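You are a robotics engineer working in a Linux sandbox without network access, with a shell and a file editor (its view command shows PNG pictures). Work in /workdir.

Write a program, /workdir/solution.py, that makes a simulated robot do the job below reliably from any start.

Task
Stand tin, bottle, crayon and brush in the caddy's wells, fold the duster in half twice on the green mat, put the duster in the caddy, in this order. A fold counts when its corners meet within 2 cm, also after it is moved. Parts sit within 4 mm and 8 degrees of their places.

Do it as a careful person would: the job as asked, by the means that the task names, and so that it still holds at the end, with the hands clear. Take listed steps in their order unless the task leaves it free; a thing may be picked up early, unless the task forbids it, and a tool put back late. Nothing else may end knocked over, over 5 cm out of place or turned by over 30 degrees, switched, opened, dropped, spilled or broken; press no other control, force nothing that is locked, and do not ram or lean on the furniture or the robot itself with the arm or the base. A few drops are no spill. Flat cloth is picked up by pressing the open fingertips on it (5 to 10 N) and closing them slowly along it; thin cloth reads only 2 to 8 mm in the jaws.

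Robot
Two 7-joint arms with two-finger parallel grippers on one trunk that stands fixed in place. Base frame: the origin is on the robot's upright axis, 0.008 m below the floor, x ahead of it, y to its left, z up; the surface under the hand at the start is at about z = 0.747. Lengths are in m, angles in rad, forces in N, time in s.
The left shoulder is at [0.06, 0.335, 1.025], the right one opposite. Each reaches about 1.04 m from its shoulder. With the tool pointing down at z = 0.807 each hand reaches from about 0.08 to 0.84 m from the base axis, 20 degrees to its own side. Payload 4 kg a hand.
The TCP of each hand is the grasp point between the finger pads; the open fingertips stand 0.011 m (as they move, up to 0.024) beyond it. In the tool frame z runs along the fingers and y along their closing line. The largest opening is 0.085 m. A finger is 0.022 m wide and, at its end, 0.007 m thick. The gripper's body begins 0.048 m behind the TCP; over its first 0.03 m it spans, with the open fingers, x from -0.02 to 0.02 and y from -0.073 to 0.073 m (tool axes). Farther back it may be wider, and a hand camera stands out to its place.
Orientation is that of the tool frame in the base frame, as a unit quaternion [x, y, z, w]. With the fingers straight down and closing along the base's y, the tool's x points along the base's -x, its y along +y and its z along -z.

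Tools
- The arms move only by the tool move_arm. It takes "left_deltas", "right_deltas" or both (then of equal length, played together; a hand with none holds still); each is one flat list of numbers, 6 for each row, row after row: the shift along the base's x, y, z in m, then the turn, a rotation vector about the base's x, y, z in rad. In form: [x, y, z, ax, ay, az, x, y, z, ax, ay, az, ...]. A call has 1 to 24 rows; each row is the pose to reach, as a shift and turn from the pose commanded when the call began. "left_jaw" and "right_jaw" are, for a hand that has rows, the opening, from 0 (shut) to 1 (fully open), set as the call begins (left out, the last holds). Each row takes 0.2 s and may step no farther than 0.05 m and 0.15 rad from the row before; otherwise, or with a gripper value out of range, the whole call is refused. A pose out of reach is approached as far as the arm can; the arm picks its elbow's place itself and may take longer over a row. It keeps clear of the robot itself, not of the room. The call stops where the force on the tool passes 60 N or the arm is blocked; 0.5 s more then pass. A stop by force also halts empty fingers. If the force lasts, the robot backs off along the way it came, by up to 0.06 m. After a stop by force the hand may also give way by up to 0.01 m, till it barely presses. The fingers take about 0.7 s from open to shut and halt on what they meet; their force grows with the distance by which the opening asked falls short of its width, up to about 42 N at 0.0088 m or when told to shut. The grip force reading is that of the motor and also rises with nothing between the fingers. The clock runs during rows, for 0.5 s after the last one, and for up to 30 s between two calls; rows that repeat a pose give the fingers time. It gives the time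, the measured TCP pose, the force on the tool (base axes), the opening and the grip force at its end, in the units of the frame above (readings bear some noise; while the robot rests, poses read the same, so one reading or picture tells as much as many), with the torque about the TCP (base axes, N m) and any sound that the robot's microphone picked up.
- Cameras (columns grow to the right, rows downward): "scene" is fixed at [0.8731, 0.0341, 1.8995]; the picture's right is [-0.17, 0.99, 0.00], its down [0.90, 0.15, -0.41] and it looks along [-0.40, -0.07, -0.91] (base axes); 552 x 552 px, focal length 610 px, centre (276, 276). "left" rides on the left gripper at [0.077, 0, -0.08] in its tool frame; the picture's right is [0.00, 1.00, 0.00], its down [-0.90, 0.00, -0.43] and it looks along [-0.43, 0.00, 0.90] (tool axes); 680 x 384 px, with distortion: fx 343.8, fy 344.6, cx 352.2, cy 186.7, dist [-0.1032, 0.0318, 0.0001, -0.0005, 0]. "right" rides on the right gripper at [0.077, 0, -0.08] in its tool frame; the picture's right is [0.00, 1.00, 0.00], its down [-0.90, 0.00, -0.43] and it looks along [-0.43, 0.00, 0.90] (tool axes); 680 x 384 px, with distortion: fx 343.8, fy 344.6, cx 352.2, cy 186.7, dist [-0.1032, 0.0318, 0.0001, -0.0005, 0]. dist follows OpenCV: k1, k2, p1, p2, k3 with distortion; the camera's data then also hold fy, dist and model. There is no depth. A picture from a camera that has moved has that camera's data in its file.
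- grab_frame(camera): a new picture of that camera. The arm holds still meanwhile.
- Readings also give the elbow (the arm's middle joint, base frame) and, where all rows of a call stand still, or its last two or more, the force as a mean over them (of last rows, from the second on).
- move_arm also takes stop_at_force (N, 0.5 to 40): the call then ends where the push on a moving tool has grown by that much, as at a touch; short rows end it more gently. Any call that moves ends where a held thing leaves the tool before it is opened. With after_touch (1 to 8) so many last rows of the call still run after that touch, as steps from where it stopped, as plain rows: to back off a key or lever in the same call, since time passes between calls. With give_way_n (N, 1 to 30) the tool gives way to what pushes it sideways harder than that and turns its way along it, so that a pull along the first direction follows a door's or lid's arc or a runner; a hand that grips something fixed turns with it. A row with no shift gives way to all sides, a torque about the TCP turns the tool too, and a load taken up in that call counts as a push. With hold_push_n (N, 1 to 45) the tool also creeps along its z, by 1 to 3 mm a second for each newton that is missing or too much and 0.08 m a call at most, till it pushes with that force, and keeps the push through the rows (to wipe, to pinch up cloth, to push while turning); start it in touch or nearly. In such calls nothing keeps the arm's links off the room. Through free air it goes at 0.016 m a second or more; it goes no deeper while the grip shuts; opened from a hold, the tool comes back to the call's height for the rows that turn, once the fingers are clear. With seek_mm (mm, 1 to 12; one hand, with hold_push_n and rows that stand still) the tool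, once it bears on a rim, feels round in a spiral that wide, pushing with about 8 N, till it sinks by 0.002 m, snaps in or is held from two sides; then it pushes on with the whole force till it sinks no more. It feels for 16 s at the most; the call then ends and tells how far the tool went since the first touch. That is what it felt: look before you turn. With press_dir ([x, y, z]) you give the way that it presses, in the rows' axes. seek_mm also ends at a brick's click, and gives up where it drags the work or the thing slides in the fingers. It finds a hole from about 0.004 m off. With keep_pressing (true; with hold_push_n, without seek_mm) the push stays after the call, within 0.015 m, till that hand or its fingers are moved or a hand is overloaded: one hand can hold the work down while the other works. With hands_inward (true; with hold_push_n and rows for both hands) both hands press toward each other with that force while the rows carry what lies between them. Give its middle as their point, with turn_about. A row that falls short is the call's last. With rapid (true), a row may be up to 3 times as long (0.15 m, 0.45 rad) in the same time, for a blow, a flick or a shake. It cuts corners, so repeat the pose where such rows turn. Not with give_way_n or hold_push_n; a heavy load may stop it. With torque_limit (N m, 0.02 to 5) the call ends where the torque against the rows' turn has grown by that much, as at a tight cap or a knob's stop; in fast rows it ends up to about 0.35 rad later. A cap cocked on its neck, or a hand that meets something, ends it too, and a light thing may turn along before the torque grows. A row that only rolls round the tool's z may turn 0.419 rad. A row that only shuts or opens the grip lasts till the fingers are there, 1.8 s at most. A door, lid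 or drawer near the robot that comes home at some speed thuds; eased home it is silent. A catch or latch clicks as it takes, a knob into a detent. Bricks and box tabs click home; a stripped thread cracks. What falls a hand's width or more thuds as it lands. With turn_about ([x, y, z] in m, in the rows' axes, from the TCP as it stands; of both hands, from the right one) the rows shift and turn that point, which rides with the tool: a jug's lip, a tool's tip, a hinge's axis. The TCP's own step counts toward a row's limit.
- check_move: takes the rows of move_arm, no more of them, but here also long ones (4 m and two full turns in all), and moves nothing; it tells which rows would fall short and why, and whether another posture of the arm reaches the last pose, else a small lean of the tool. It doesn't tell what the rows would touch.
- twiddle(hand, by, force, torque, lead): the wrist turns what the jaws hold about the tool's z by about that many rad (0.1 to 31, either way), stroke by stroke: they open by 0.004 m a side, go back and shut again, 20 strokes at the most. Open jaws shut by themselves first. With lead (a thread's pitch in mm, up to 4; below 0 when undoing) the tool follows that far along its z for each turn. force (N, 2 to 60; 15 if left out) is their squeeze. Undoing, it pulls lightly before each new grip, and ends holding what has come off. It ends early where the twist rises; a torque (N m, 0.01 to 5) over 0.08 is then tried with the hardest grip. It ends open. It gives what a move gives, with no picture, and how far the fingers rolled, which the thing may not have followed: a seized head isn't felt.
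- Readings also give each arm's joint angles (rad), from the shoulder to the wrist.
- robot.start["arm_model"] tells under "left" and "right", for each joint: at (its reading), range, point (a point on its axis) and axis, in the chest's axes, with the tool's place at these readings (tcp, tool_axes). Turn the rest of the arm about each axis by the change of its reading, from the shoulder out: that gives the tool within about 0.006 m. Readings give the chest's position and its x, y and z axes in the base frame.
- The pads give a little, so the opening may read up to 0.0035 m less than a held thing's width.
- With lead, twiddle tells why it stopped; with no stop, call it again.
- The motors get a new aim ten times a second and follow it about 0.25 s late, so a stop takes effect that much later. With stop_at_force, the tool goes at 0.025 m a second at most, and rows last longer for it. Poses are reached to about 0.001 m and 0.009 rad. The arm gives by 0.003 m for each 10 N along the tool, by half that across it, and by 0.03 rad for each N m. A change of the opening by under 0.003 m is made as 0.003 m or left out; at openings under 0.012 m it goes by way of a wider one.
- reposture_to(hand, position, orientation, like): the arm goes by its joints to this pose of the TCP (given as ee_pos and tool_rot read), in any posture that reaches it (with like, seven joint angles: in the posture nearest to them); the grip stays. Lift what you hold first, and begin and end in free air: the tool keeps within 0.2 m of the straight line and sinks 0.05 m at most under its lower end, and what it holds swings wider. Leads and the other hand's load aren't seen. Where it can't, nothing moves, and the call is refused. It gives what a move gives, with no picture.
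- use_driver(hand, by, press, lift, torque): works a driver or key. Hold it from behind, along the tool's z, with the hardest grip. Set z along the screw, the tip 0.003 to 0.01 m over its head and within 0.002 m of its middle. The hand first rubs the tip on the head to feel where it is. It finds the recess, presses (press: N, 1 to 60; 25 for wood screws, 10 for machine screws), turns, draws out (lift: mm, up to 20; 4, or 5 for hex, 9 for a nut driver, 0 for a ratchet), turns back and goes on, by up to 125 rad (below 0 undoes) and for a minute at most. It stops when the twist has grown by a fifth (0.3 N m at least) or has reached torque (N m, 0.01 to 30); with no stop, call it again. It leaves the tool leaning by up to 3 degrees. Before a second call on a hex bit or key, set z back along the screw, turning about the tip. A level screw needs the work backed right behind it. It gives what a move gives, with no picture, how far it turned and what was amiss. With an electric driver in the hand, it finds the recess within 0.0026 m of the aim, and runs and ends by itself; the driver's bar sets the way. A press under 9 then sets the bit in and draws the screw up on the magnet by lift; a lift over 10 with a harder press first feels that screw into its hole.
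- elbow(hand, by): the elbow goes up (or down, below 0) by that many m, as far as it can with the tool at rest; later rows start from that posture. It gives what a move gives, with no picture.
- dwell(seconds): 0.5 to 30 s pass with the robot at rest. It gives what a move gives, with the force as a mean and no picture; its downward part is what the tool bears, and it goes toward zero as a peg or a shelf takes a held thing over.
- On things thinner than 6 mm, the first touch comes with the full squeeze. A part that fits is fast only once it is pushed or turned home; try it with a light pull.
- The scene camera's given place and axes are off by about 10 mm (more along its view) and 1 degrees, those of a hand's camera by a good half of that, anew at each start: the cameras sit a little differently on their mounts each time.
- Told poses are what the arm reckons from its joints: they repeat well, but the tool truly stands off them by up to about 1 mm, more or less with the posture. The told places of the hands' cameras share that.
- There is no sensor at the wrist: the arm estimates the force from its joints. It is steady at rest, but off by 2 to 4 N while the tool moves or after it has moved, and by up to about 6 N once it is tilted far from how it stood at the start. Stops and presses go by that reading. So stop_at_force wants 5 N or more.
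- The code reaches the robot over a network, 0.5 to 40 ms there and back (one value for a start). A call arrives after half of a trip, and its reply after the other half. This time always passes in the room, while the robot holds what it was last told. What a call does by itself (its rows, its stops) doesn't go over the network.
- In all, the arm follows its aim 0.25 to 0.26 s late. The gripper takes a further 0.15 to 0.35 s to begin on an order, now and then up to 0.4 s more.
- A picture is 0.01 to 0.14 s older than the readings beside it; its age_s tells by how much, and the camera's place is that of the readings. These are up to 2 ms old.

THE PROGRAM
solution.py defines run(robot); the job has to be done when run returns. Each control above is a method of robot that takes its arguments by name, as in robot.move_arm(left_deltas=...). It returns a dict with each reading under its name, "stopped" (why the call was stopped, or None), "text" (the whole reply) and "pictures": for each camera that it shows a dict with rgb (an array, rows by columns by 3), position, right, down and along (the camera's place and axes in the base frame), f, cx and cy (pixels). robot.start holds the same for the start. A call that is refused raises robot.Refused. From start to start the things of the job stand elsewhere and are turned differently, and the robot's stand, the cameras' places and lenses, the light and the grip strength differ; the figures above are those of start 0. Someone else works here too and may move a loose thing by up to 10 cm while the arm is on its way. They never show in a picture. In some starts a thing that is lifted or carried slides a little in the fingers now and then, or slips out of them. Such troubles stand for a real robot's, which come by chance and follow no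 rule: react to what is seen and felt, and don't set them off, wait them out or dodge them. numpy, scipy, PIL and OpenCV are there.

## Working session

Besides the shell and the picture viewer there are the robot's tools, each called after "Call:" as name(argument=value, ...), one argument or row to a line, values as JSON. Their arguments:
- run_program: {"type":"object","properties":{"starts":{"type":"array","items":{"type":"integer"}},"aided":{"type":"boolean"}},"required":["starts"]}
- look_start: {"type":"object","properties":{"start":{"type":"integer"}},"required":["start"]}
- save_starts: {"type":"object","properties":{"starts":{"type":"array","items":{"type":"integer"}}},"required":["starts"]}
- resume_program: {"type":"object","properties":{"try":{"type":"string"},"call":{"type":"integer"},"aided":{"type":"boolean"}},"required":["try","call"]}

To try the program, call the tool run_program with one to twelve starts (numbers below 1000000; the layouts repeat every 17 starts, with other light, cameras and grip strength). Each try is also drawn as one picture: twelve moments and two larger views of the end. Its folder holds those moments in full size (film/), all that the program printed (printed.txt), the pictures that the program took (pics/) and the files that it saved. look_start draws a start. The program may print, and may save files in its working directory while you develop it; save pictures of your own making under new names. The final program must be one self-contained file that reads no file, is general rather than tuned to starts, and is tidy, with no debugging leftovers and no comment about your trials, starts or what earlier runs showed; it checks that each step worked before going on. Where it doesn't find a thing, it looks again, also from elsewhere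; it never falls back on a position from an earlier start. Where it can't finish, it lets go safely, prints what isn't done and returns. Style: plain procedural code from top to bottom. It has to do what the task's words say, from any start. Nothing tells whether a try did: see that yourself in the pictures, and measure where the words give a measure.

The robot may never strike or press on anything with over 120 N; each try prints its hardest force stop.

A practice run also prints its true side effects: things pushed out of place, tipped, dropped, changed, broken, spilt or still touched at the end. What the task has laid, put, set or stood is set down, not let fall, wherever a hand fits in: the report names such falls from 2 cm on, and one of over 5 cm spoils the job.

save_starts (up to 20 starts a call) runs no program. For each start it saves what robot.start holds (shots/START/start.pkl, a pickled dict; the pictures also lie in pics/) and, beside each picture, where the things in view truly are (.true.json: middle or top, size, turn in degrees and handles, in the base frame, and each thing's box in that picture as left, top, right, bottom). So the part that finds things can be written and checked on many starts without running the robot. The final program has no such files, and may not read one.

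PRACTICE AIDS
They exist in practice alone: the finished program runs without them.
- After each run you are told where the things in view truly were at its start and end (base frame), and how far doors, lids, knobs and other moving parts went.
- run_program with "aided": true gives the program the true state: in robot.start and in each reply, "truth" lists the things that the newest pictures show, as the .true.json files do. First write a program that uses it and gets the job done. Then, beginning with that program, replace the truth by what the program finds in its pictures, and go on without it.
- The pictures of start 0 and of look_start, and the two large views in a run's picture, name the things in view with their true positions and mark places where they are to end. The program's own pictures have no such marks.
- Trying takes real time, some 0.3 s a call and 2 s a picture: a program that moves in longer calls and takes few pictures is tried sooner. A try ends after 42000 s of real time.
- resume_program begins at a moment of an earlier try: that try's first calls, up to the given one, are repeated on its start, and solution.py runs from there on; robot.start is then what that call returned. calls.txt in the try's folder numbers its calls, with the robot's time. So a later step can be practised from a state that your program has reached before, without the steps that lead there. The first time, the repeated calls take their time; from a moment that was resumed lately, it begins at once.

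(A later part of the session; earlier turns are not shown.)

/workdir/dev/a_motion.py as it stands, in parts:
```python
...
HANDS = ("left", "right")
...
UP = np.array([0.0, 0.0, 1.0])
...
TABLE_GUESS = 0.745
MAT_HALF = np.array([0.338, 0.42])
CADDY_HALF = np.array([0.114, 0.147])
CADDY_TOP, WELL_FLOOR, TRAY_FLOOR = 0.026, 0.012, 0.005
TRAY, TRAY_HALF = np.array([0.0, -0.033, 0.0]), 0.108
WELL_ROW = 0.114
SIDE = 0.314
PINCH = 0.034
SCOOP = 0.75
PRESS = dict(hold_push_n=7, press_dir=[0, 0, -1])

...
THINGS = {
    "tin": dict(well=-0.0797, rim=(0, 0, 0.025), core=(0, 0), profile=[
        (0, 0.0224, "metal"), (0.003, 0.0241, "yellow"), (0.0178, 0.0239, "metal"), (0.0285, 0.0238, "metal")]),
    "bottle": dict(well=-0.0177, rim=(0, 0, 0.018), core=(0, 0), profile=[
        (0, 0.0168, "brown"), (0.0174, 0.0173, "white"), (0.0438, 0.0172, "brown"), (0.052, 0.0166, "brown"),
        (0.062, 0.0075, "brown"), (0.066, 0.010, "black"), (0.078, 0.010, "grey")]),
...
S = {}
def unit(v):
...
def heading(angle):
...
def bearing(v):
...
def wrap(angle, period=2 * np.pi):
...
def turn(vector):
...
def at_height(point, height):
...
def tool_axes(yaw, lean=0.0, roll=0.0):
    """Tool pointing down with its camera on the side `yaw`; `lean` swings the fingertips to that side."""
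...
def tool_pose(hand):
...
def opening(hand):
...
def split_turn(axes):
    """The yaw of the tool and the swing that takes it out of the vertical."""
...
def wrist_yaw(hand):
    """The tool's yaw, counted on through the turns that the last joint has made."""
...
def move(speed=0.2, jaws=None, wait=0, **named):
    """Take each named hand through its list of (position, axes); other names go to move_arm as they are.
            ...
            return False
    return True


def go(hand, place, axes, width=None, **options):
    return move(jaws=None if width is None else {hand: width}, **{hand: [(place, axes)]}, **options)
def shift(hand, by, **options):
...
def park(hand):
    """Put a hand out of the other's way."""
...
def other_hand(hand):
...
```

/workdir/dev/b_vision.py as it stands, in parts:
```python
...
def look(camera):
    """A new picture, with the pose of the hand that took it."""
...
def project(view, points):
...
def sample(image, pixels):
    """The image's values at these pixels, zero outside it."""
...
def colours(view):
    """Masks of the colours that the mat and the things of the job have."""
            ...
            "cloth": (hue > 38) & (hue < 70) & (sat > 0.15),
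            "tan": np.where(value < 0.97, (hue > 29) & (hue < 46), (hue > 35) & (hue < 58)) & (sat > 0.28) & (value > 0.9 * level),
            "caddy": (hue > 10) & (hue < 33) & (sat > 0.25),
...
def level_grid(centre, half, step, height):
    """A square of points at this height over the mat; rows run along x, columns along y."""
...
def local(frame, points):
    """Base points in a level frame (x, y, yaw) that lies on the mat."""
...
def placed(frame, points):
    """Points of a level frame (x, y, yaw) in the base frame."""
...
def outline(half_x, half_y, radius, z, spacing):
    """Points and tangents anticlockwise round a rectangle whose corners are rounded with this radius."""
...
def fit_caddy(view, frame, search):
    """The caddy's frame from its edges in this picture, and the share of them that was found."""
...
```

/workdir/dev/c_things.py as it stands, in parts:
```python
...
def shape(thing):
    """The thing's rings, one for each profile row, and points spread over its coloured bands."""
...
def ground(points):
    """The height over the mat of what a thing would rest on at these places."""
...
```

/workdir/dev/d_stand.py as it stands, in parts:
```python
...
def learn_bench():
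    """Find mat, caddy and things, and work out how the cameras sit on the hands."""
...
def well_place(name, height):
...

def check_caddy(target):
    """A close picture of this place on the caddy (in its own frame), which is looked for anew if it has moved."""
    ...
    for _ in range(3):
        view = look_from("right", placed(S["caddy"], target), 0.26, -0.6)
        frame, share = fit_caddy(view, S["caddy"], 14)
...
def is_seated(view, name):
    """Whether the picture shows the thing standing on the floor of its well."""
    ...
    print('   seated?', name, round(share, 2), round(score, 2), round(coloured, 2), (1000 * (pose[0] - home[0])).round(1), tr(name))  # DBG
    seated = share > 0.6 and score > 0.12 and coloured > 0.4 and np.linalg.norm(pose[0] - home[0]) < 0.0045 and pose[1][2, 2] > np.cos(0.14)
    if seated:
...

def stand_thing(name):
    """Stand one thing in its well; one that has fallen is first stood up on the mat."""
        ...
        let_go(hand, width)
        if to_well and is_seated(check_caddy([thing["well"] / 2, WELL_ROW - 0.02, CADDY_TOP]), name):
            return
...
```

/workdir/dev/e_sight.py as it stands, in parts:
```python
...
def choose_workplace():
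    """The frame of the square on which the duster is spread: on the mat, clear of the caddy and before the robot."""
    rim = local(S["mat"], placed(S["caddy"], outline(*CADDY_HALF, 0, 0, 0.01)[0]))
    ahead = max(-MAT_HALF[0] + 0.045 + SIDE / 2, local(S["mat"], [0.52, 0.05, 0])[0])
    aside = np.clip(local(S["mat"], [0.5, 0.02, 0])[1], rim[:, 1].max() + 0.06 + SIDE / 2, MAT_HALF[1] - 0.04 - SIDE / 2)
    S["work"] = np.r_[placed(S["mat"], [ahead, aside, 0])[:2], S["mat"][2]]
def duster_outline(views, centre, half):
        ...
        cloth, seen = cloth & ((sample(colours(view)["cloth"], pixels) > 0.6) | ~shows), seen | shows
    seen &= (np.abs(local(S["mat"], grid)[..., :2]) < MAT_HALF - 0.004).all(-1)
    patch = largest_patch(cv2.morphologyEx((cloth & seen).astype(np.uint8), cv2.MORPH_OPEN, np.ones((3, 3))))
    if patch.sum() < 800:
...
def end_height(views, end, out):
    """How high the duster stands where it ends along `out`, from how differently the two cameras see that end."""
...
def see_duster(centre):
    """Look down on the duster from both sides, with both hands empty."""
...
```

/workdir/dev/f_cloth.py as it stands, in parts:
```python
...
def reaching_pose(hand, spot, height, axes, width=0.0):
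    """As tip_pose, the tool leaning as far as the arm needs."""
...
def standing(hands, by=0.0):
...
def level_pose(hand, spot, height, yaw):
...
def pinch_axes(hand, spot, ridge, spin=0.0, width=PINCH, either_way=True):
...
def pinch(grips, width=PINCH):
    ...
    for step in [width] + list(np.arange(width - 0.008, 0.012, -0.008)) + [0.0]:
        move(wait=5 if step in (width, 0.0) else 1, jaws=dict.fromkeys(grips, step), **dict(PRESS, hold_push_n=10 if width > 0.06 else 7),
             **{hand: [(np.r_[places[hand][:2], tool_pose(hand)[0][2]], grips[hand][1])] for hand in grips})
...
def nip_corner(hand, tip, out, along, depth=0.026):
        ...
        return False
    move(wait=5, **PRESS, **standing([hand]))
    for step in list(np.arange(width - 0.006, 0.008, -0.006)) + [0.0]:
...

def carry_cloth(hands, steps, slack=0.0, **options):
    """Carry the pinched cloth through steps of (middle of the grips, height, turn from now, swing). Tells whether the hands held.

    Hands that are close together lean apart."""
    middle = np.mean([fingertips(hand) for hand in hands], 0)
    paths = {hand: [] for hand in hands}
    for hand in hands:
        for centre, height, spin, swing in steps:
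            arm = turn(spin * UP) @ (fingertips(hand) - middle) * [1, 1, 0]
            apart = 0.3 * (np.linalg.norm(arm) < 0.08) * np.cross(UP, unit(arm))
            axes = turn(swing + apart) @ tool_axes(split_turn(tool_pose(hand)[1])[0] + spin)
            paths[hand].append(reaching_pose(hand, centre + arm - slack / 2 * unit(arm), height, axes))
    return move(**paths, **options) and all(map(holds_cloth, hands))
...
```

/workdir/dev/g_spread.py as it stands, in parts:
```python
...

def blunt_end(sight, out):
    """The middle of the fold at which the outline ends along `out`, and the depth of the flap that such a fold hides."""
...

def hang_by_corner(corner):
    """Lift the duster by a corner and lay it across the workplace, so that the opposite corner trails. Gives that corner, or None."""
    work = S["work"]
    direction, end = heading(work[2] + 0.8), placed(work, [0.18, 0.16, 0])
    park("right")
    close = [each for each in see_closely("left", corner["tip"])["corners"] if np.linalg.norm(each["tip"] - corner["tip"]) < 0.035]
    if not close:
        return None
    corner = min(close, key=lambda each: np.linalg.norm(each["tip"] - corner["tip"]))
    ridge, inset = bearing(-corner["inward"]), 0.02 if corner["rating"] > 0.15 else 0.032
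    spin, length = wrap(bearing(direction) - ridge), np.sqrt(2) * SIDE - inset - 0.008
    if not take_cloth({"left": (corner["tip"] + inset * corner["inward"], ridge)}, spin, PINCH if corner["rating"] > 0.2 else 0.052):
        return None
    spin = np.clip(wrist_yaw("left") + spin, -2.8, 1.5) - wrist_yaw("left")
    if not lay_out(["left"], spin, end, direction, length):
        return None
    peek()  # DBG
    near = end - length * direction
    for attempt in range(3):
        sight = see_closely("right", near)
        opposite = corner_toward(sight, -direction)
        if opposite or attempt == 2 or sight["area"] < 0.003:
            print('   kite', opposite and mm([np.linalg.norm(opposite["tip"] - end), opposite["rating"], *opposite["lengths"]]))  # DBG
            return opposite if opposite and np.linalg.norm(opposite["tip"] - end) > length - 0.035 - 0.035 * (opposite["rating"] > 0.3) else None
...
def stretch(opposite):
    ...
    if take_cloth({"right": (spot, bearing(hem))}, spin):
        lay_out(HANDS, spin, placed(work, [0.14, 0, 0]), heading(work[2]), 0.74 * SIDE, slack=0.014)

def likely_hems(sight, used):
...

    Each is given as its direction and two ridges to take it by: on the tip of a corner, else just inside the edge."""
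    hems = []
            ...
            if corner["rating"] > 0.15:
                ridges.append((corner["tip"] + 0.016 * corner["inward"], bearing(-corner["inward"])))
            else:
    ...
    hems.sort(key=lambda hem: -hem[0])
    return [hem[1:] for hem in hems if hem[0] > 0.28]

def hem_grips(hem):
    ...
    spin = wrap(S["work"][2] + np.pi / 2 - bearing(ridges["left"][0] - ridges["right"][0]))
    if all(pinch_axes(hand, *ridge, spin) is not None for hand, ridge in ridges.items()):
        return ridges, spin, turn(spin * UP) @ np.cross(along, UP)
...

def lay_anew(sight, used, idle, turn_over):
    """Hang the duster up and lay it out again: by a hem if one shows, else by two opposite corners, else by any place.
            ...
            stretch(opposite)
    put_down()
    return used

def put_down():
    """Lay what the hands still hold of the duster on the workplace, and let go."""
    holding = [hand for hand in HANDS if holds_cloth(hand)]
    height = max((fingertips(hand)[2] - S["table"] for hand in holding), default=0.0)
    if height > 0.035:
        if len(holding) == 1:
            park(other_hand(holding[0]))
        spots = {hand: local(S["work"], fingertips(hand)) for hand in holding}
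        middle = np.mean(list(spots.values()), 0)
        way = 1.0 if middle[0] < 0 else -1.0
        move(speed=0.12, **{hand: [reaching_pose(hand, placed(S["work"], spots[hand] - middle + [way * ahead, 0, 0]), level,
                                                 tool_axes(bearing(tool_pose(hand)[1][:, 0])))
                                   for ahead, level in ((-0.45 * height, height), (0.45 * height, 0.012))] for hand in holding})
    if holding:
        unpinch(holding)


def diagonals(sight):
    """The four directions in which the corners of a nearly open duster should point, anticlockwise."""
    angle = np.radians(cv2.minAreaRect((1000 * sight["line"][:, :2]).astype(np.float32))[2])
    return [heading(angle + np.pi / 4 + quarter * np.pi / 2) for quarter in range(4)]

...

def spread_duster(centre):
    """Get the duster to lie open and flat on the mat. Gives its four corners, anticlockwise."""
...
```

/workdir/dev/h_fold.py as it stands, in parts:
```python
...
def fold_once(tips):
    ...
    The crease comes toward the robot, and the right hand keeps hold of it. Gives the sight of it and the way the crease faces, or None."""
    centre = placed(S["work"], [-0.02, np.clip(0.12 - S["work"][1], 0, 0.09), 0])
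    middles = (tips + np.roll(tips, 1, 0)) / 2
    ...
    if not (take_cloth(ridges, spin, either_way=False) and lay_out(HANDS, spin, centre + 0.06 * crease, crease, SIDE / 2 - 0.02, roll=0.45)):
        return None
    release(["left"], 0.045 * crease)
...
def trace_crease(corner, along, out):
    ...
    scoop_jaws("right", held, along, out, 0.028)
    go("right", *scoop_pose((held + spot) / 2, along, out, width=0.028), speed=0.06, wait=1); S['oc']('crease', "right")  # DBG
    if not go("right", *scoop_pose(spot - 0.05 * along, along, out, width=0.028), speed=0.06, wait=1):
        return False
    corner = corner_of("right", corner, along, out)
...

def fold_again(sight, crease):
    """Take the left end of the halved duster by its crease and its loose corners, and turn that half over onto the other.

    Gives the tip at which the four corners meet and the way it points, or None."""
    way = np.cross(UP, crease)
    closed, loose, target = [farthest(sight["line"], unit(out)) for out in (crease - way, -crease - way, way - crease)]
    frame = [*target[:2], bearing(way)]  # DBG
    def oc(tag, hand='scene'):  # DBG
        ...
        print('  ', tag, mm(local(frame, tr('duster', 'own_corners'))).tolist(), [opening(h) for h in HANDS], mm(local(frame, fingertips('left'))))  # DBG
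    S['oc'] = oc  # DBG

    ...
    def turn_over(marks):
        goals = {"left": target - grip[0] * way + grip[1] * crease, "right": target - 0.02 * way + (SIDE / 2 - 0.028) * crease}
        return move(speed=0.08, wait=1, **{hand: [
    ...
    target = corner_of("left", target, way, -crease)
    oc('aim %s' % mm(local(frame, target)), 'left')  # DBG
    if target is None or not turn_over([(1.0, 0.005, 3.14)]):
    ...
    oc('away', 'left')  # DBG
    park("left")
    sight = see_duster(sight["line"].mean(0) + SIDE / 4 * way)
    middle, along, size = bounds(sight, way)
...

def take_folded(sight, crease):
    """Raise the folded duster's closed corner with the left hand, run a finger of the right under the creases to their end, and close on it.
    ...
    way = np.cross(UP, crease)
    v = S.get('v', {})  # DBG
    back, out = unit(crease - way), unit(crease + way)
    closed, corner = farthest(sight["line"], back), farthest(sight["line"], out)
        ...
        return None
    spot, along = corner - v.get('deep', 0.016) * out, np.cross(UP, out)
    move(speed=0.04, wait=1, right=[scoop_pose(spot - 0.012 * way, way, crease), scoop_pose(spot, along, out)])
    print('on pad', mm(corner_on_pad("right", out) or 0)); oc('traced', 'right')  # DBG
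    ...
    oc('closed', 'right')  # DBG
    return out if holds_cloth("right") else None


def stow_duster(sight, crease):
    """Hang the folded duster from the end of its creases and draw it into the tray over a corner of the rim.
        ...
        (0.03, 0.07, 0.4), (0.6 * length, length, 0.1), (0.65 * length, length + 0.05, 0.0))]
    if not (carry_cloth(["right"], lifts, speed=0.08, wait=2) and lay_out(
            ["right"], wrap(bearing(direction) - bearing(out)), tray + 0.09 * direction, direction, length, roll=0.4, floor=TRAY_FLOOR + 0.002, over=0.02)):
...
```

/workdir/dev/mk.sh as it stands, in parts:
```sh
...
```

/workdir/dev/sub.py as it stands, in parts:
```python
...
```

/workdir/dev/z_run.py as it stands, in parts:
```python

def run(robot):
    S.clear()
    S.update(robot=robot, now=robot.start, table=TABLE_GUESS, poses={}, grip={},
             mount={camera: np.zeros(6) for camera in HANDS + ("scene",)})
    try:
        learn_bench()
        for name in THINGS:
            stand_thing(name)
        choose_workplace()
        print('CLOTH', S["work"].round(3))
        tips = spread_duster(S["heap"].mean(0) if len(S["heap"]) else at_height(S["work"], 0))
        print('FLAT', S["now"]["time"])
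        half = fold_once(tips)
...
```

View /workdir/dev/t.png

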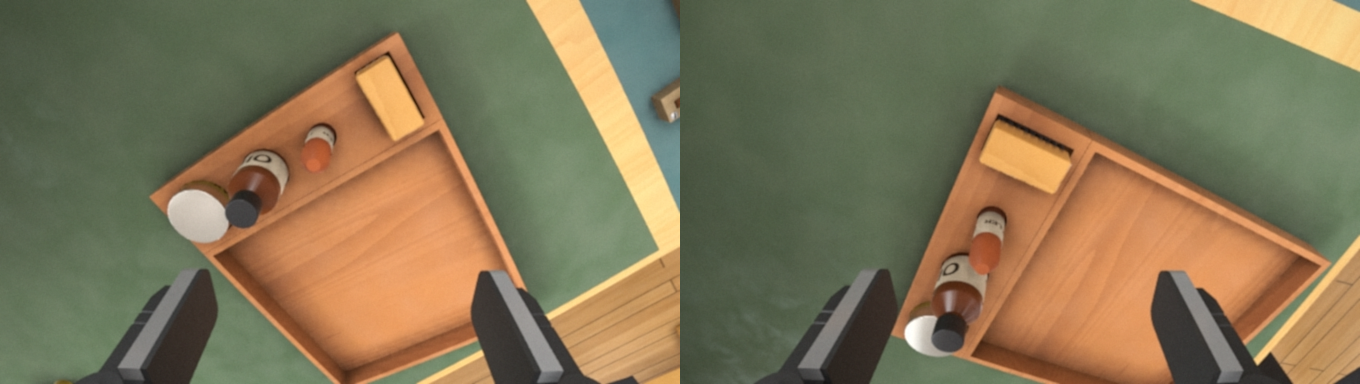

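```bash
cd /workdir; cat dev/s.py; mkdir -p /tmp/w; cd /tmp/w; python3 - <<'P'
import sys,pickle,glob,gc
sys.path.insert(0,'/workdir'); import solution as s; from solution import *
for R in sorted(glob.glob('/workdir/runs/051_*')):
    L=[l.split() for l in open(R+'/log.txt') if 'seated?' in l]
    P=pickle.load(open(R+'/pics.pkl','rb')); o=[]
    for l in L:
        v=P[int(l[0])-1]; S.clear(); S.update(v['S']); name=l[2]
        thing = dict(THINGS[name], sunk=CADDY_TOP - WELL_FLOOR)
        S['caddy']=fit_caddy(v,S['caddy'],14)[0]
        pose=(well_place(name, WELL_FLOOR), turn([0, 0, S["caddy"][2] + np.pi / 2]))
        top = pose[0] + (shape(thing)[0][-1][0] * [0.6, 0.6, 1]) @ pose[1].T
        wood=placed(S['caddy'],TRAY+outline(.08,.08,0,TRAY_FLOOR,.02)[0])
        f=lambda p: cv2.cvtColor(np.median(sample(v['rgb'],project(v,p)),0)[None,None]/255,cv2.COLOR_RGB2HSV)[0,0]*[1,100,100]
        if name in('brush','crayon'): o.append('%s %s %s/%s'%(name[:2],l[3:6],f(top).round().astype(int),f(wood).round().astype(int)))
    s._print(R[-3:],' | '.join(o)); del P; gc.collect()
P
```

```text
import sys,glob,re
for R in sorted(glob.glob('/workdir/runs/%s*'%sys.argv[1])):
    o=[]
    for l in open(R+'/log.txt'):
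        if 'CLOTH' in l: o=[]
        elif 'ROUND' in l: o.append(' '+re.search(r'area (\S+)',l).group(1).replace('0.','').replace('1.0','10'))
        elif 'by hem' in l: o.append('O' if 'over' in l else 'H')
        elif 'kite' in l: m=re.search(r'kite \[ *(\d+)',l); o.append('K'+(m.group(1)[:2] if m else '-'))
        elif 'fetch' in l: o.append('F')
        elif 'untuck' in l: o.append('t')
        elif 'uncurl' in l: o.append('c')
        elif 'CYCLE' in l: o.append(' <%d>\n   '%l.count('True'))
        elif 'FAILED' in l: o.append(' FAILED')
    print(R[18:],''.join(o))
100 cr ['0.95', '0.41', '1.0'] [20 62 77]/[27 52 81] | br ['1.0', '0.97', '1.0'] [36 51 93]/[27 53 80]
101 cr ['0.95', '0.43', '1.0'] [19 65 77]/[26 55 77] | br ['1.0', '0.95', '1.0'] [35 51 94]/[25 55 81]
102 cr ['0.89', '0.43', '1.0'] [20 62 89]/[26 53 91] | br ['0.89', '0.99', '1.0'] [ 37  50 100]/[26 55 87]
103 cr ['0.97', '0.43', '1.0'] [19 59 90]/[26 50 90] | br ['0.96', '0.99', '1.0'] [36 47 93]/[25 50 79]
104 cr ['0.95', '0.39', '1.0'] [20 61 81]/[27 52 83] | br ['0.9', '0.28', '0.0'] [23 50 59]/[27 52 86] | br ['0.91', '0.95', '1.0'] [ 38  47 100]/[27 51 87]
105 cr ['0.89', '0.14', '1.0'] [18 64 68]/[25 55 70] | br ['0.96', '0.94', '1.0'] [33 55 89]/[25 55 74]
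106 cr ['0.98', '0.66', '1.0'] [20 62 79]/[24 55 32] | br ['1.0', '0.91', '1.0'] [36 51 96]/[0 0 0]
107 cr ['0.97', '0.45', '1.0'] [20 63 77]/[26 54 80] | br ['1.0', '0.98', '1.0'] [36 49 83]/[26 54 71]
108 cr ['0.95', '0.17', '1.0'] [19 65 85]/[26 55 85] | br ['1.0', '0.9', '0.82'] [ 36  53 100]/[26 56 86]
109 cr ['1.0', '0.14', '1.0'] [19 66 69]/[26 56 72] | br ['1.0', '0.97', '1.0'] [33 57 86]/[25 57 73]
110 cr ['0.94', '0.37', '1.0'] [19 64 82]/[25 55 81] | br ['0.98', '0.99', '1.0'] [34 54 90]/[24 55 77]
111 cr ['0.92', '0.16', '1.0'] [18 66 86]/[25 56 91] | br ['0.98', '0.6', '0.24'] [33 56 98]/[25 57 84]
```

```bash
cd /workdir/dev; grep -E "crease|closed|FOLD|pinched" ../runs/070_start2/log.txt | cut -c1-190; cp g_spread.py old_g_spread2.txt; cat > /tmp/p.py <<'EOF'
import sys; sys.path.insert(0,'/workdir/dev')
from sub import *
sub('b_vision.py','''np.where(value < 0.97, (hue > 29) & (hue < 46), (hue > 35) & (hue < 58))''','''np.where(value < 0.99, (hue > 29) & (hue < 46), (hue > 31) & (hue < 58))''')
sub('d_stand.py','def check_caddy(target):','def check_caddy(target, aside=-0.6):')
sub('d_stand.py','''target), 0.26, -0.6)''','''target), 0.26, aside)''')
sub('d_stand.py','score > 0.12 and coloured','score > 0.07 and coloured')
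sub('d_stand.py','''        if to_well and is_seated(check_caddy([thing["well"] / 2, WELL_ROW - 0.02, CADDY_TOP]), name):''','''        if to_well and stands_in_well(name):''')
sub('d_stand.py','''def stand_thing(name):''','''def stands_in_well(name):
    return any(is_seated(check_caddy([THINGS[name]["well"] / 2, WELL_ROW - 0.02, CADDY_TOP], aside), name) for aside in (-0.6, 0.8))


def stand_thing(name):''')
sub('e_sight.py','[0.5, 0.02, 0]','[0.5, 0.12, 0]')
sub('e_sight.py','[0.52, 0.05, 0]','[0.53, 0.12, 0]')
sub('e_sight.py','-MAT_HALF[0] + 0.045 + SIDE / 2','-MAT_HALF[0] + 0.055 + SIDE / 2')
sub('e_sight.py','''< MAT_HALF - 0.004).all(-1)
''','''< MAT_HALF - 0.004).all(-1) | (ground(grid) > 0)
''')
redef('f_cloth.py','unpinch','''
def unpinch(hands):
    """Press the pinched cloth down and open the fingers along it, which draws the pinched ridge flat."""
    poses = {hand: level_pose(hand, fingertips(hand), 0.005, split_turn(tool_pose(hand)[1])[0]) for hand in hands}
    if S.get('v', {}).get('press') and all(poses.values()) and move(speed=0.05, **{hand: [pose] for hand, pose in poses.items()}):
        move(wait=3, **PRESS, **standing(hands))
        move(wait=4, jaws=dict.fromkeys(hands, PINCH), **PRESS, **standing(hands))
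    else:
        move(wait=4, jaws=dict.fromkeys(hands, PINCH), **standing(hands))
    move(speed=0.1, **standing(hands, 0.04 * UP))
''')
redef('f_cloth.py','carry_cloth','''
def carry_cloth(hands, steps, slack=0.0, **options):
    """Carry the held cloth through steps of (middle of the grips, height, turn from now, swing). Tells whether the hands held."""
    middle = np.mean([fingertips(hand) for hand in hands], 0)
    paths = {hand: [] for hand in hands}
    for hand in hands:
        for centre, height, spin, swing in steps:
            arm = turn(spin * UP) @ (fingertips(hand) - middle) * [1, 1, 0]
            axes = turn(swing * np.ones(3)) @ tool_axes(split_turn(tool_pose(hand)[1])[0] + spin)
            paths[hand].append(reaching_pose(hand, centre + arm - slack / 2 * unit(arm), height, axes))
    return move(**paths, **options) and all(map(holds_cloth, hands))
''')
sub('f_cloth.py','''**dict(PRESS, hold_push_n=10 if width > 0.06 else 7),''','''**PRESS,''')
redef('g_spread.py','blunt_end','')
redef('g_spread.py','untuck','')
redef('g_spread.py','uncurl','')
redef('g_spread.py','hang_by_corner','''
def hang_by_corner(corner):
    """Lift the duster by a corner and lay it across the workplace, so that the opposite corner trails. Gives that corner, or None."""
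    direction, end = heading(S["work"][2] + 0.75), placed(S["work"], [0.19, 0.15, 0])
    park("right")
    ridge, length = bearing(-corner["inward"]), np.sqrt(2) * SIDE - INSET - 0.012
    spin = wrap(bearing(direction) - ridge)
    if not take_cloth({"left": (corner["tip"] + INSET * corner["inward"], ridge)}, spin):
        return None
    spin = np.clip(wrist_yaw("left") + spin, -2.8, 1.5) - wrist_yaw("left")
    for _ in range(3):
        if not lay_out(["left"], spin, end, direction, length):
            return None
        sight = see_closely("right", end - (length - 0.04) * direction)
        tails = [each for each in sight["corners"] if each["pointed"] and each["rating"] > 0.08
                 and np.linalg.norm(each["tip"] - end) > length - (0.09 if each["rating"] > 0.25 else 0.035)]
        print('   kite', [mm([np.linalg.norm(each["tip"] - end), each["rating"], *each["lengths"]]).tolist() for each in tails])  # DBG
        if tails or np.linalg.norm(sight["line"] - end, axis=1).max(initial=0) < length - 0.09:
            return max(tails, key=lambda each: each["rating"], default=None)
        park("right")
        spin = 1.4 if wrist_yaw("left") < 0 else -2.0
    return None
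''')
sub('g_spread.py','placed(work, [0.14, 0, 0])','placed(work, [0.14, 0.03, 0])')
sub('g_spread.py','corner["tip"] + 0.016 * corner["inward"]','corner["tip"] + INSET * corner["inward"]')
sub('g_spread.py','''if hem[0] > 0.28]''','''if hem[0] > 0.28 and np.linalg.norm(hem[2][0][0] - hem[2][1][0]) > 0.15]''')
sub('g_spread.py','on the tip of a corner, else','along the middle of a corner, else')
sub('g_spread.py','''    if all(pinch_axes(hand, *ridge, spin) is not None for''','''    if all(not ground(ridge[0]) and pinch_axes(hand, *ridge, spin) is not None for''')
sub('a_motion.py','PINCH = 0.034','PINCH, INSET = 0.034, 0.031')
redef('g_spread.py','lay_anew','''
def lay_anew(sight, used, idle):
    """Hang the duster up and lay it out again: by a hem if one shows, else by two opposite corners, else by any place.

    `idle` counts the layings that have not opened it further. Gives the way the held edge faces."""
    work = S["work"]
    plan = next(filter(None, map(hem_grips, likely_hems(sight, used))), None)
    corners = [each for each in sight["corners"] if not ground(each["tip"])
               and pinch_axes("left", each["tip"] + INSET * each["inward"], bearing(each["inward"])) is not None]
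    if plan and idle % 3 < 2:
        ridges, spin, used = plan
        print('   by hem')  # DBG
        if take_cloth(ridges, spin):
            lay_out(HANDS, spin, at_height(work, 0) + (SIDE / 2 - 0.025) * used, used, SIDE - 0.035, slack=0.01)
    elif corners and idle % 6 < 5:
        opposite = hang_by_corner(max(corners, key=lambda corner: np.sqrt(corner["rating"]) - corner["tip"] @ used))
        used = heading(work[2] + (0.0 if opposite else 0.8))
        if opposite:
            stretch(opposite)
    else:
        fetch_duster(sight)
        used = heading(work[2] + 0.8)
    put_down()
    return used
''')
redef('g_spread.py','put_down','''
def put_down():
    """Lay down what the hands still hold of the duster, let go, and draw the fingers out of it."""
    for hand in HANDS:
        if not holds_cloth(hand) and fingertips(hand)[2] < S["table"] + 0.06:
            shift(hand, 0.01 * UP - 0.07 * tool_pose(hand)[1][:, 2] * [1, 1, 0], speed=0.08)
    holding = [hand for hand in HANDS if holds_cloth(hand)]
    if not holding:
        return
    if len(holding) == 1:
        park(other_hand(holding[0]))
    height = max(fingertips(hand)[2] - S["table"] for hand in holding)
    middle = np.mean([fingertips(hand) for hand in holding], 0)
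    if height > 0.11 or ground(middle):
        way = heading(S["work"][2]) * (0.45 if local(S["work"], middle)[0] < 0 else -0.45)
        height, centre = max(height, 0.3), at_height(S["work"], 0)
        carry_cloth(holding, [(middle, height, 0, 0), (centre - height * way, height, 0, 0), (centre + height * way, 0.012, 0, 0)], speed=0.12)
    elif height > 0.02:
        move(speed=0.08, **{hand: [reaching_pose(hand, fingertips(hand), 0.01, tool_pose(hand)[1])] for hand in holding})
    unpinch(holding)
''')
redef('g_spread.py','spread_duster','''
def spread_duster(centre, anew):
    """Get the duster to lie open and flat on the mat; with `anew` it is laid out at least once. Gives its corners, anticlockwise."""
    used, largest, idle, pulls, misses = np.zeros(3), 0.0, 0, 0, 0
    rim = placed(S["caddy"], outline(*CADDY_HALF, 0, 0, 0.01)[0])
    for round_ in range(ROUNDS):
        if S["now"]["time"] > S.get('limit', 1e9): break  # DBG
        sight = see_duster(centre)
        centre, outs, share = sight["line"].mean(0), diagonals(sight), sight["area"] / SIDE ** 2
        corners = [corner_toward(sight, out) for out in outs]
        ears = [dog_ear(sight, out) for out in outs]
        tips = np.array([corner["tip"] if corner else near + depth * out for corner, (near, depth, out) in zip(corners, ears)])
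        folded = max(0.0 if corner else ear[1] for corner, ear in zip(corners, ears))
        sides = np.linalg.norm(tips - np.roll(tips, 1, 0), axis=1)
        spans = np.linalg.norm(tips[:2] - tips[2:], axis=1)
        lenience = 0.002 * min(misses, 6)
        free = sight["clear"].all() and np.linalg.norm(sight["line"][:, None] - rim, axis=-1).min() > 0.03
        nearly = free and not anew and share > 0.82 and folded < 0.012 + lenience
        print('ROUND', round_, S["now"]["time"], 'area %.2f' % share, ''.join(str(int(bool(c))) for c in corners), 'h', mm([end_height(sight["views"], ear[0], out) for ear, out in zip(ears, outs)]), 'depth', mm([e[1] for e in ears]), mm(sides), mm(spans), free, kinks() if share > .8 else '')  # DBG
        if nearly and share > 0.96 - 4 * lenience and sides.min() > SIDE - 0.008 - lenience and np.ptp(spans) < 0.008 + lenience:
            return tips
        if nearly and pulls < 2:
            ways = [(ear[0] - 0.022 * out, tips.mean(0) + (SIDE / np.sqrt(2) - 0.02) * out + ear[0] - tip) for ear, tip, out in zip(ears, tips, outs)]
            ways = [(tip - 0.022 * out, way[1] + tip - ear[0]) if corner else way for way, corner, ear, tip, out in zip(ways, corners, ears, tips, outs)]
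            for first in np.argsort(spans):
                pull_flat(ways[first::2])
            pulls, misses = pulls + 1, misses + pulls
        else:
            idle, largest = (0, share) if share > min(largest + 0.03, 0.8) else (idle + 1, share if idle % 3 == 2 else largest)
            used = lay_anew(sight, used, idle)
            centre, anew, pulls, misses = at_height(S["work"], 0), False, 0, misses + (share > 0.88)
    raise RuntimeError("the duster would not lie flat")
''')
sub('g_spread.py','''            ways = [(ear[0] - 0.022 * out, tips.mean(0) + (SIDE / np.sqrt(2) - 0.02) * out + ear[0] - tip) for ear, tip, out in zip(ears, tips, outs)]
            ways = [(tip - 0.022 * out, way[1] + tip - ear[0]) if corner else way for way, corner, ear, tip, out in zip(ways, corners, ears, tips, outs)]
''','''            ways = [(tip - (0.021 + depth) * out, tips.mean(0) + (SIDE / np.sqrt(2) - 0.019 - depth) * out)
                    for tip, depth, out in zip(tips, folded, outs)]
''')
sub('g_spread.py','''folded = max(0.0 if corner else ear[1] for corner, ear in zip(corners, ears))''','''folded = [0.0 if corner else ear[1] for corner, ear in zip(corners, ears)]''')
sub('g_spread.py','and folded < 0.012','and max(folded) < 0.012')
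sub('a_motion.py','SCOOP = 0.75','SCOOP = 0.75\nROUNDS = 40')
sub('h_fold.py','''[-0.02, np.clip(0.12 - S["work"][1], 0, 0.09), 0]''','''[-0.025, 0, 0]''')
sub('h_fold.py','target - grip[0] * way','target - (grip[0] - 0.003) * way')
sub('h_fold.py','"right": target - 0.02 * way','"right": target - 0.017 * way')
sub('h_fold.py','''    spot, along = corner - v.get('deep', 0.016) * out, np.cross(UP, out)
''','''    along = np.cross(UP, out)
    spot = corner - 0.014 * out + 0.007 * along
''')
sub('h_fold.py','''    v = S.get('v', {})  # DBG
''','')
sub('h_fold.py','''    return out if holds_cloth("right") else None''','''    if not (holds_cloth("right") and carry_cloth(["right"], [(spot - 0.025 * out, 0.045, 0.0, 0.5 * along)], speed=0.06, wait=1)):
        return None
    view = look("right")
    left_lying = sample(colours(view)["cloth"], project(view, level_grid(spot - 0.004 * out, 0.008, 0.002, 0.001))).mean()
    oc('lifted %.2f' % left_lying, 'right', 0.1)  # DBG
    if left_lying > 0.3:
        go("right", *scoop_pose(spot, along, out, 0.006, 0.0), speed=0.06)
        return None
    return out''')
redef('h_fold.py','stow_duster','''
def lay_in_tray(out):
    """Hang the folded duster from the held corner, which points along `out`, and draw it into the tray over a corner of the rim.

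    Tells whether it lies there as it was folded."""
    hold, length, tray = at_height(fingertips("right"), 0), SIDE / np.sqrt(2) - 0.028, placed(S["caddy"], TRAY)
    direction = max((heading(S["caddy"][2] + quarter * np.pi / 4) for quarter in (1, 3)), key=lambda each: each @ out)
    lifts = [(hold - back * out, height, 0.0, roll * np.cross(UP, out)) for back, height, roll in (
        (0.01, 0.07, 0.4), (0.09, length, 0.1), (0.1, length + 0.1, 0.0))]
    spin = wrap(bearing(direction) - bearing(out))
    if not (carry_cloth(["right"], lifts, speed=0.08, wait=2) and lay_out(
            ["right"], spin, tray + 0.081 * direction, direction, length, roll=0.4, floor=TRAY_FLOOR + 0.002, over=0.08)):
        return False
    print('LAID', opening('right'))  # DBG
    release(["right"], 0.025 * direction)
    sight = see_duster(tray)
    size, reach = bounds(sight, direction)[2], np.abs(local(S["caddy"], sight["line"]) - TRAY)[:, :2].max()
    print('STOWED', size.round(3), 'area %.3f' % (sight["area"] / SIDE ** 2), gaps(), round(reach, 3), 'off', mm(local([*tray[:2], bearing(direction)], bounds(sight, direction)[0])), 'turn %.0f' % np.degrees(wrap(bearing(bounds(sight, direction)[1]) - S["caddy"][2], np.pi / 2)))  # DBG
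    print('   own', own(direction))  # DBG
    return np.abs(size - SIDE / 2).max() < 0.025 and reach < TRAY_HALF + 0.008


def stow_duster(sight, crease):
    """Take the twice folded duster off the mat and lay it in the tray. Tells whether it lies there as it was folded."""
    for _ in range(4):
        check_caddy([0, 0, CADDY_TOP])
        sight = see_duster(sight["line"].mean(0))
        _, crease, size = bounds(sight, crease)
        print('FOLD2', size.round(3), 'area %.3f' % (sight["area"] / SIDE ** 2), gaps(), own(np.cross(UP, crease)))  # DBG
        if np.abs(size - SIDE / 2).max() > 0.018:
            return False
        out = take_folded(sight, crease)
        if out is not None:
            return lay_in_tray(out)
        put_down()
    return False


def put_duster_away():
    """Spread the duster, fold it twice and stow it; where a step goes wrong, begin again with spreading it."""
    choose_workplace()
    print('CLOTH', S["work"].round(3))  # DBG
    for attempt in range(8):
        tips = spread_duster(np.vstack([S["heap"], at_height(S["work"], 0)]).mean(0), anew=attempt > 0 or S.get('v', {}).get('anew'))
        print('FLAT', S["now"]["time"])  # DBG
        halved = fold_once(tips)
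        if halved and fold_again(*halved) and stow_duster(*halved):
            return
        print('REDO', S["now"]["time"], [opening(h) for h in HANDS]); peek()  # DBG
        put_down()
        if S["now"]["time"] > S.get('redo', 1e9): break  # DBG
    raise RuntimeError("the duster would not stay folded")
''')
s=open('/workdir/dev/h_fold.py').read()
a=s.index('''    park("left")
    sight = see_duster(sight["line"].mean(0) + SIDE / 4 * way)'''); b=s.index('def take_folded')
s=s[:a]+'    return True\n\n\n'+s[b:]
s=s.replace('Gives the tip at which the four corners meet and the way it points, or None.','Tells whether the hands held it all the way.')
a=s.index('def fold_again'); b=s.index('def take_folded')
f=s[a:b].replace('return None','return False')
i=f.index('    frame = [*target'); j=f.index("    S['oc'] = oc")
f=f[:i]+"    oc = watcher(target, way)  # DBG\n"+f[j:].replace("mm(local(frame, target))","target")
s=s[:a]+f+s[b:]
s=s.replace('''    go("right", *scoop_pose((held + spot) / 2, along, out, width=0.028), speed=0.06, wait=1); S['oc']('crease', "right")  # DBG\n''','')
open('/workdir/dev/h_fold.py','w').write(s)
open('/workdir/dev/x_dbg.py','a').write('''def kinks():
    c = tr('duster', 'own_corners')
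    if not np.ndim(c): return ''
    d = c[0] - c.mean(0)
    r = min((least_squares(lambda p: (p[:2] + SIDE / 2 ** .5 * np.array([heading(p[2] + sg * k * np.pi / 2)[:2] for k in range(4)]) - c[:, :2]).ravel(), np.r_[c.mean(0)[:2], bearing(d)], loss='cauchy', f_scale=.005) for sg in (1, -1)), key=lambda r: r.cost)
    return ' '.join('%d/%d' % (1000 * e, 1000 * z) for e, z in zip(np.linalg.norm(r.fun.reshape(4, 2), axis=1), c[:, 2] - S['table']))
def peek():
    v = look('scene'); p = tr('duster', 'centre'); p = p if np.ndim(p) else at_height(S['work'], 0); c = project(v, p); r = int(0.25 * v['f'] / np.linalg.norm(p - v['position']))
    a = cv2.getRectSubPix(v['rgb'], (2 * r, 2 * r), (float(c[0]), float(c[1]))); a = cv2.resize(a, (360, 360), interpolation=cv2.INTER_CUBIC)
    print('  peek', [opening(h) for h in HANDS], gaps())
    cv2.putText(a, str(len(PICS)), (3, 14), 0, .5, (255, 255, 255)); cv2.imwrite('d%03d.png' % len(PICS), a[..., ::-1])
''')
open('/workdir/dev/y13.py','w').write('''

def run(robot):
    resume(robot)
    try:
        S['v'] = dict(anew=True, press=turn_number() % 2 == 0); S['redo'] = 0; S['limit'] = S['now']['time'] + 300
        put_duster_away()
    except Exception as e:
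        import traceback; traceback.print_exc(file=LOG)
    finally:
        save()
''')
open('/workdir/dev/z_run.py','w').write('''

# ---------------------------------------------------------------- the job

def run(robot):
    S.clear()
    S.update(robot=robot, now=robot.start, table=TABLE_GUESS, poses={}, mount={camera: np.zeros(6) for camera in HANDS + ("scene",)})
    S.update(limit=1700, redo=1100)  # DBG
    to_do = [f"stand the {name} in its well" for name in THINGS] + ["fold the duster twice and put it in the caddy"]
    try:
        learn_bench()
        for name in THINGS:
            stand_thing(name)
            to_do.pop(0)
        put_duster_away()
        to_do.pop(0)
        to_do += [f"stand the {name} in its well" for name in THINGS if not stands_in_well(name)]
    except (RuntimeError, robot.Refused) as trouble:
        print("Stopped:", trouble)
    except Exception:  # DBG
        import traceback; traceback.print_exc(file=LOG); traceback.print_exc()  # DBG
    for hand in HANDS:
        park(hand)
    for step in to_do:
        print("Not done:", step)
    save()  # DBG
''')
EOF
python3 /tmp/p.py && cd .. && grep -n '"grip"\]' dev/[a-h]_*.py; dev/mk.sh dev/y13.py; ls dev/rp
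```

```text
  2    pinched {'left': ([0.55, 0.153], 0.0024), 'right': ([0.585, -0.088], 0.0021)}
  3 FOLD1 [0.16  0.321] area 0.489 gaps [4, 3, 315, 315, 317, 314] z [2. 1. 1. 1.]
  4    crease [[-314, 6, 2], [-313, 3, 1], [2, 2, 1], [1, 5, 1]] [0.0852, 0.0279] [-411  -70  174]
  6    crease [[-314, 6, 2], [-313, 3, 1], [2, 2, 1], [1, 5, 1]] [0.0852, 0.0279] [-411  -70  174]
 10    closed [[-313, -2, 20], [-311, -5, 17], [-3, 1, 1], [-4, 4, 1]] [0.0021, 0.0021] [-303  -14    8]
 17 FOLD2 [0.158 0.163] area 0.251 gaps [6, 3, 11, 7, 6, 11] z [7. 8. 1. 1.]
 19    pinched {'right': ([0.61, -0.005], 0.0048)}
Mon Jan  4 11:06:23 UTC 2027
031_start12_45.pkl
031_start13_57.pkl
031_start14_60.pkl
031_start14_65.pkl
031_start2_49.pkl
031_start4_49.pkl
034_start2_5.pkl
035_start4_5.pkl
054_start2_4.pkl
070_start2_17.pkl
```

```bash
cd /workdir/dev; cat > /tmp/p.py <<'EOF'
import sys; sys.path.insert(0,'/workdir/dev')
from sub import *
sub('f_cloth.py','''        move(wait=4, jaws=dict.fromkeys(hands, PINCH), **standing(hands))
    move(speed=0.1, **standing(hands, 0.04 * UP))''','''        move(wait=4, jaws=dict.fromkeys(hands, 0.024), **standing(hands, 0.004 * UP))
    move(speed=0.08, **{hand: [(place + 0.035 * UP - 0.06 * axes[:, 2] * [1, 1, 0], axes)] for hand in hands for place, axes in [tool_pose(hand)]})''')
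EOF
python3 /tmp/p.py && cd .. && dev/mk.sh dev/y13.py
```

```text
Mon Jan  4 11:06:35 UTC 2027
```

Call:
resume_program(
  try="031_start4",
  call=188,
  aided=true,
)

```text
start 4: the program ran to its end; ended at 693 s after 225 calls; force stops 0; side effects: care cloth is still touched; picture: runs/102_start4/film.png
truly, at the start (base frame, m): caddy middle [0.743, -0.21, 0.756], turned 94.0 degrees; wax tin middle [0.628, -0.019, 0.758], turned -160.0 degrees; oil bottle middle [0.593, 0.092, 0.783], turned 9.0 degrees; filler crayon middle [0.527, -0.165, 0.776], turned 31.0 degrees; buffing brush middle [0.426, 0.028, 0.76], turned 114.0 degrees; duster middle [0.47, 0.297, 0.762], its own corners [[0.595, 0.311, 0.747], [0.495, 0.295, 0.744], [0.363, 0.205, 0.744], [0.486, 0.342, 0.744]], 25% lying open; green mat top [0.686, 0.054, 0.743], turned 102.0 degrees; caddy top [0.776, -0.208, 0.748], turned -86.0 degrees; scrap tray middle [0.374, 0.489, 0.754], turned -78.0 degrees
truly, at the end (base frame, m): caddy middle [0.743, -0.21, 0.756], turned 94.0 degrees; wax tin middle [0.635, -0.297, 0.77], turned 176.0 degrees; oil bottle middle [0.63, -0.235, 0.795], turned 26.0 degrees; filler crayon middle [0.627, -0.183, 0.788], turned 80.0 degrees; buffing brush middle [0.623, -0.128, 0.772], turned -176.0 degrees; duster middle [0.528, 0.085, 0.75], its own corners [[0.537, -0.016, 0.745], [0.539, -0.009, 0.744], [0.548, -0.021, 0.748], [0.527, -0.017, 0.748]], 25% lying open; green mat top [0.686, 0.054, 0.743], turned 102.0 degrees; caddy top [0.776, -0.208, 0.748], turned -86.0 degrees; drawer pull middle [0.538, -0.534, 0.764], turned -78.0 degrees; drawer pull middle [0.551, -0.593, 0.764], turned -78.0 degrees; scrap tray middle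 [0.374, 0.489, 0.754], turned -78.0 degrees; long divider middle [0.617, -0.543, 0.759], turned -78.0 degrees
```

Call:
resume_program(
  try="031_start12",
  call=169,
  aided=true,
)

```text
start 12: the program ran to its end; ended at 724 s after 171 calls; force stops 0; side effects: none; picture: runs/103_start12/film.png
truly, at the start (base frame, m): caddy middle [0.495, -0.105, 0.756], turned -176.0 degrees; wax tin middle [0.352, 0.119, 0.758], turned 85.0 degrees; oil bottle middle [0.624, 0.196, 0.783], turned 50.0 degrees; filler crayon middle [0.407, 0.155, 0.776], turned 40.0 degrees; buffing brush middle [0.576, 0.114, 0.76], turned -164.0 degrees; duster middle [0.473, 0.398, 0.765], its own corners [[0.573, 0.458, 0.744], [0.492, 0.406, 0.744], [0.38, 0.27, 0.744], [0.473, 0.454, 0.744]], 27% lying open; green mat top [0.607, 0.163, 0.743], turned 98.0 degrees; caddy top [0.493, -0.072, 0.748], turned 4.0 degrees; scrap tray middle [0.323, 0.616, 0.754], turned -82.0 degrees
truly, at the end (base frame, m): caddy middle [0.495, -0.105, 0.756], turned -176.0 degrees; wax tin middle [0.583, -0.212, 0.77], turned 33.0 degrees; oil bottle middle [0.523, -0.217, 0.795], turned 39.0 degrees; filler crayon middle [0.471, -0.221, 0.788], turned -2.0 degrees; buffing brush middle [0.413, -0.226, 0.772], turned 96.0 degrees; duster middle [0.568, 0.316, 0.747], its own corners [[0.53, 0.107, 0.753], [0.582, 0.244, 0.744], [0.62, 0.488, 0.792], [0.397, 0.379, 0.756]], 70% lying open; green mat top [0.607, 0.163, 0.743], turned 98.0 degrees; caddy top [0.493, -0.072, 0.748], turned 4.0 degrees; scrap tray middle [0.323, 0.616, 0.754], turned -82.0 degrees
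```

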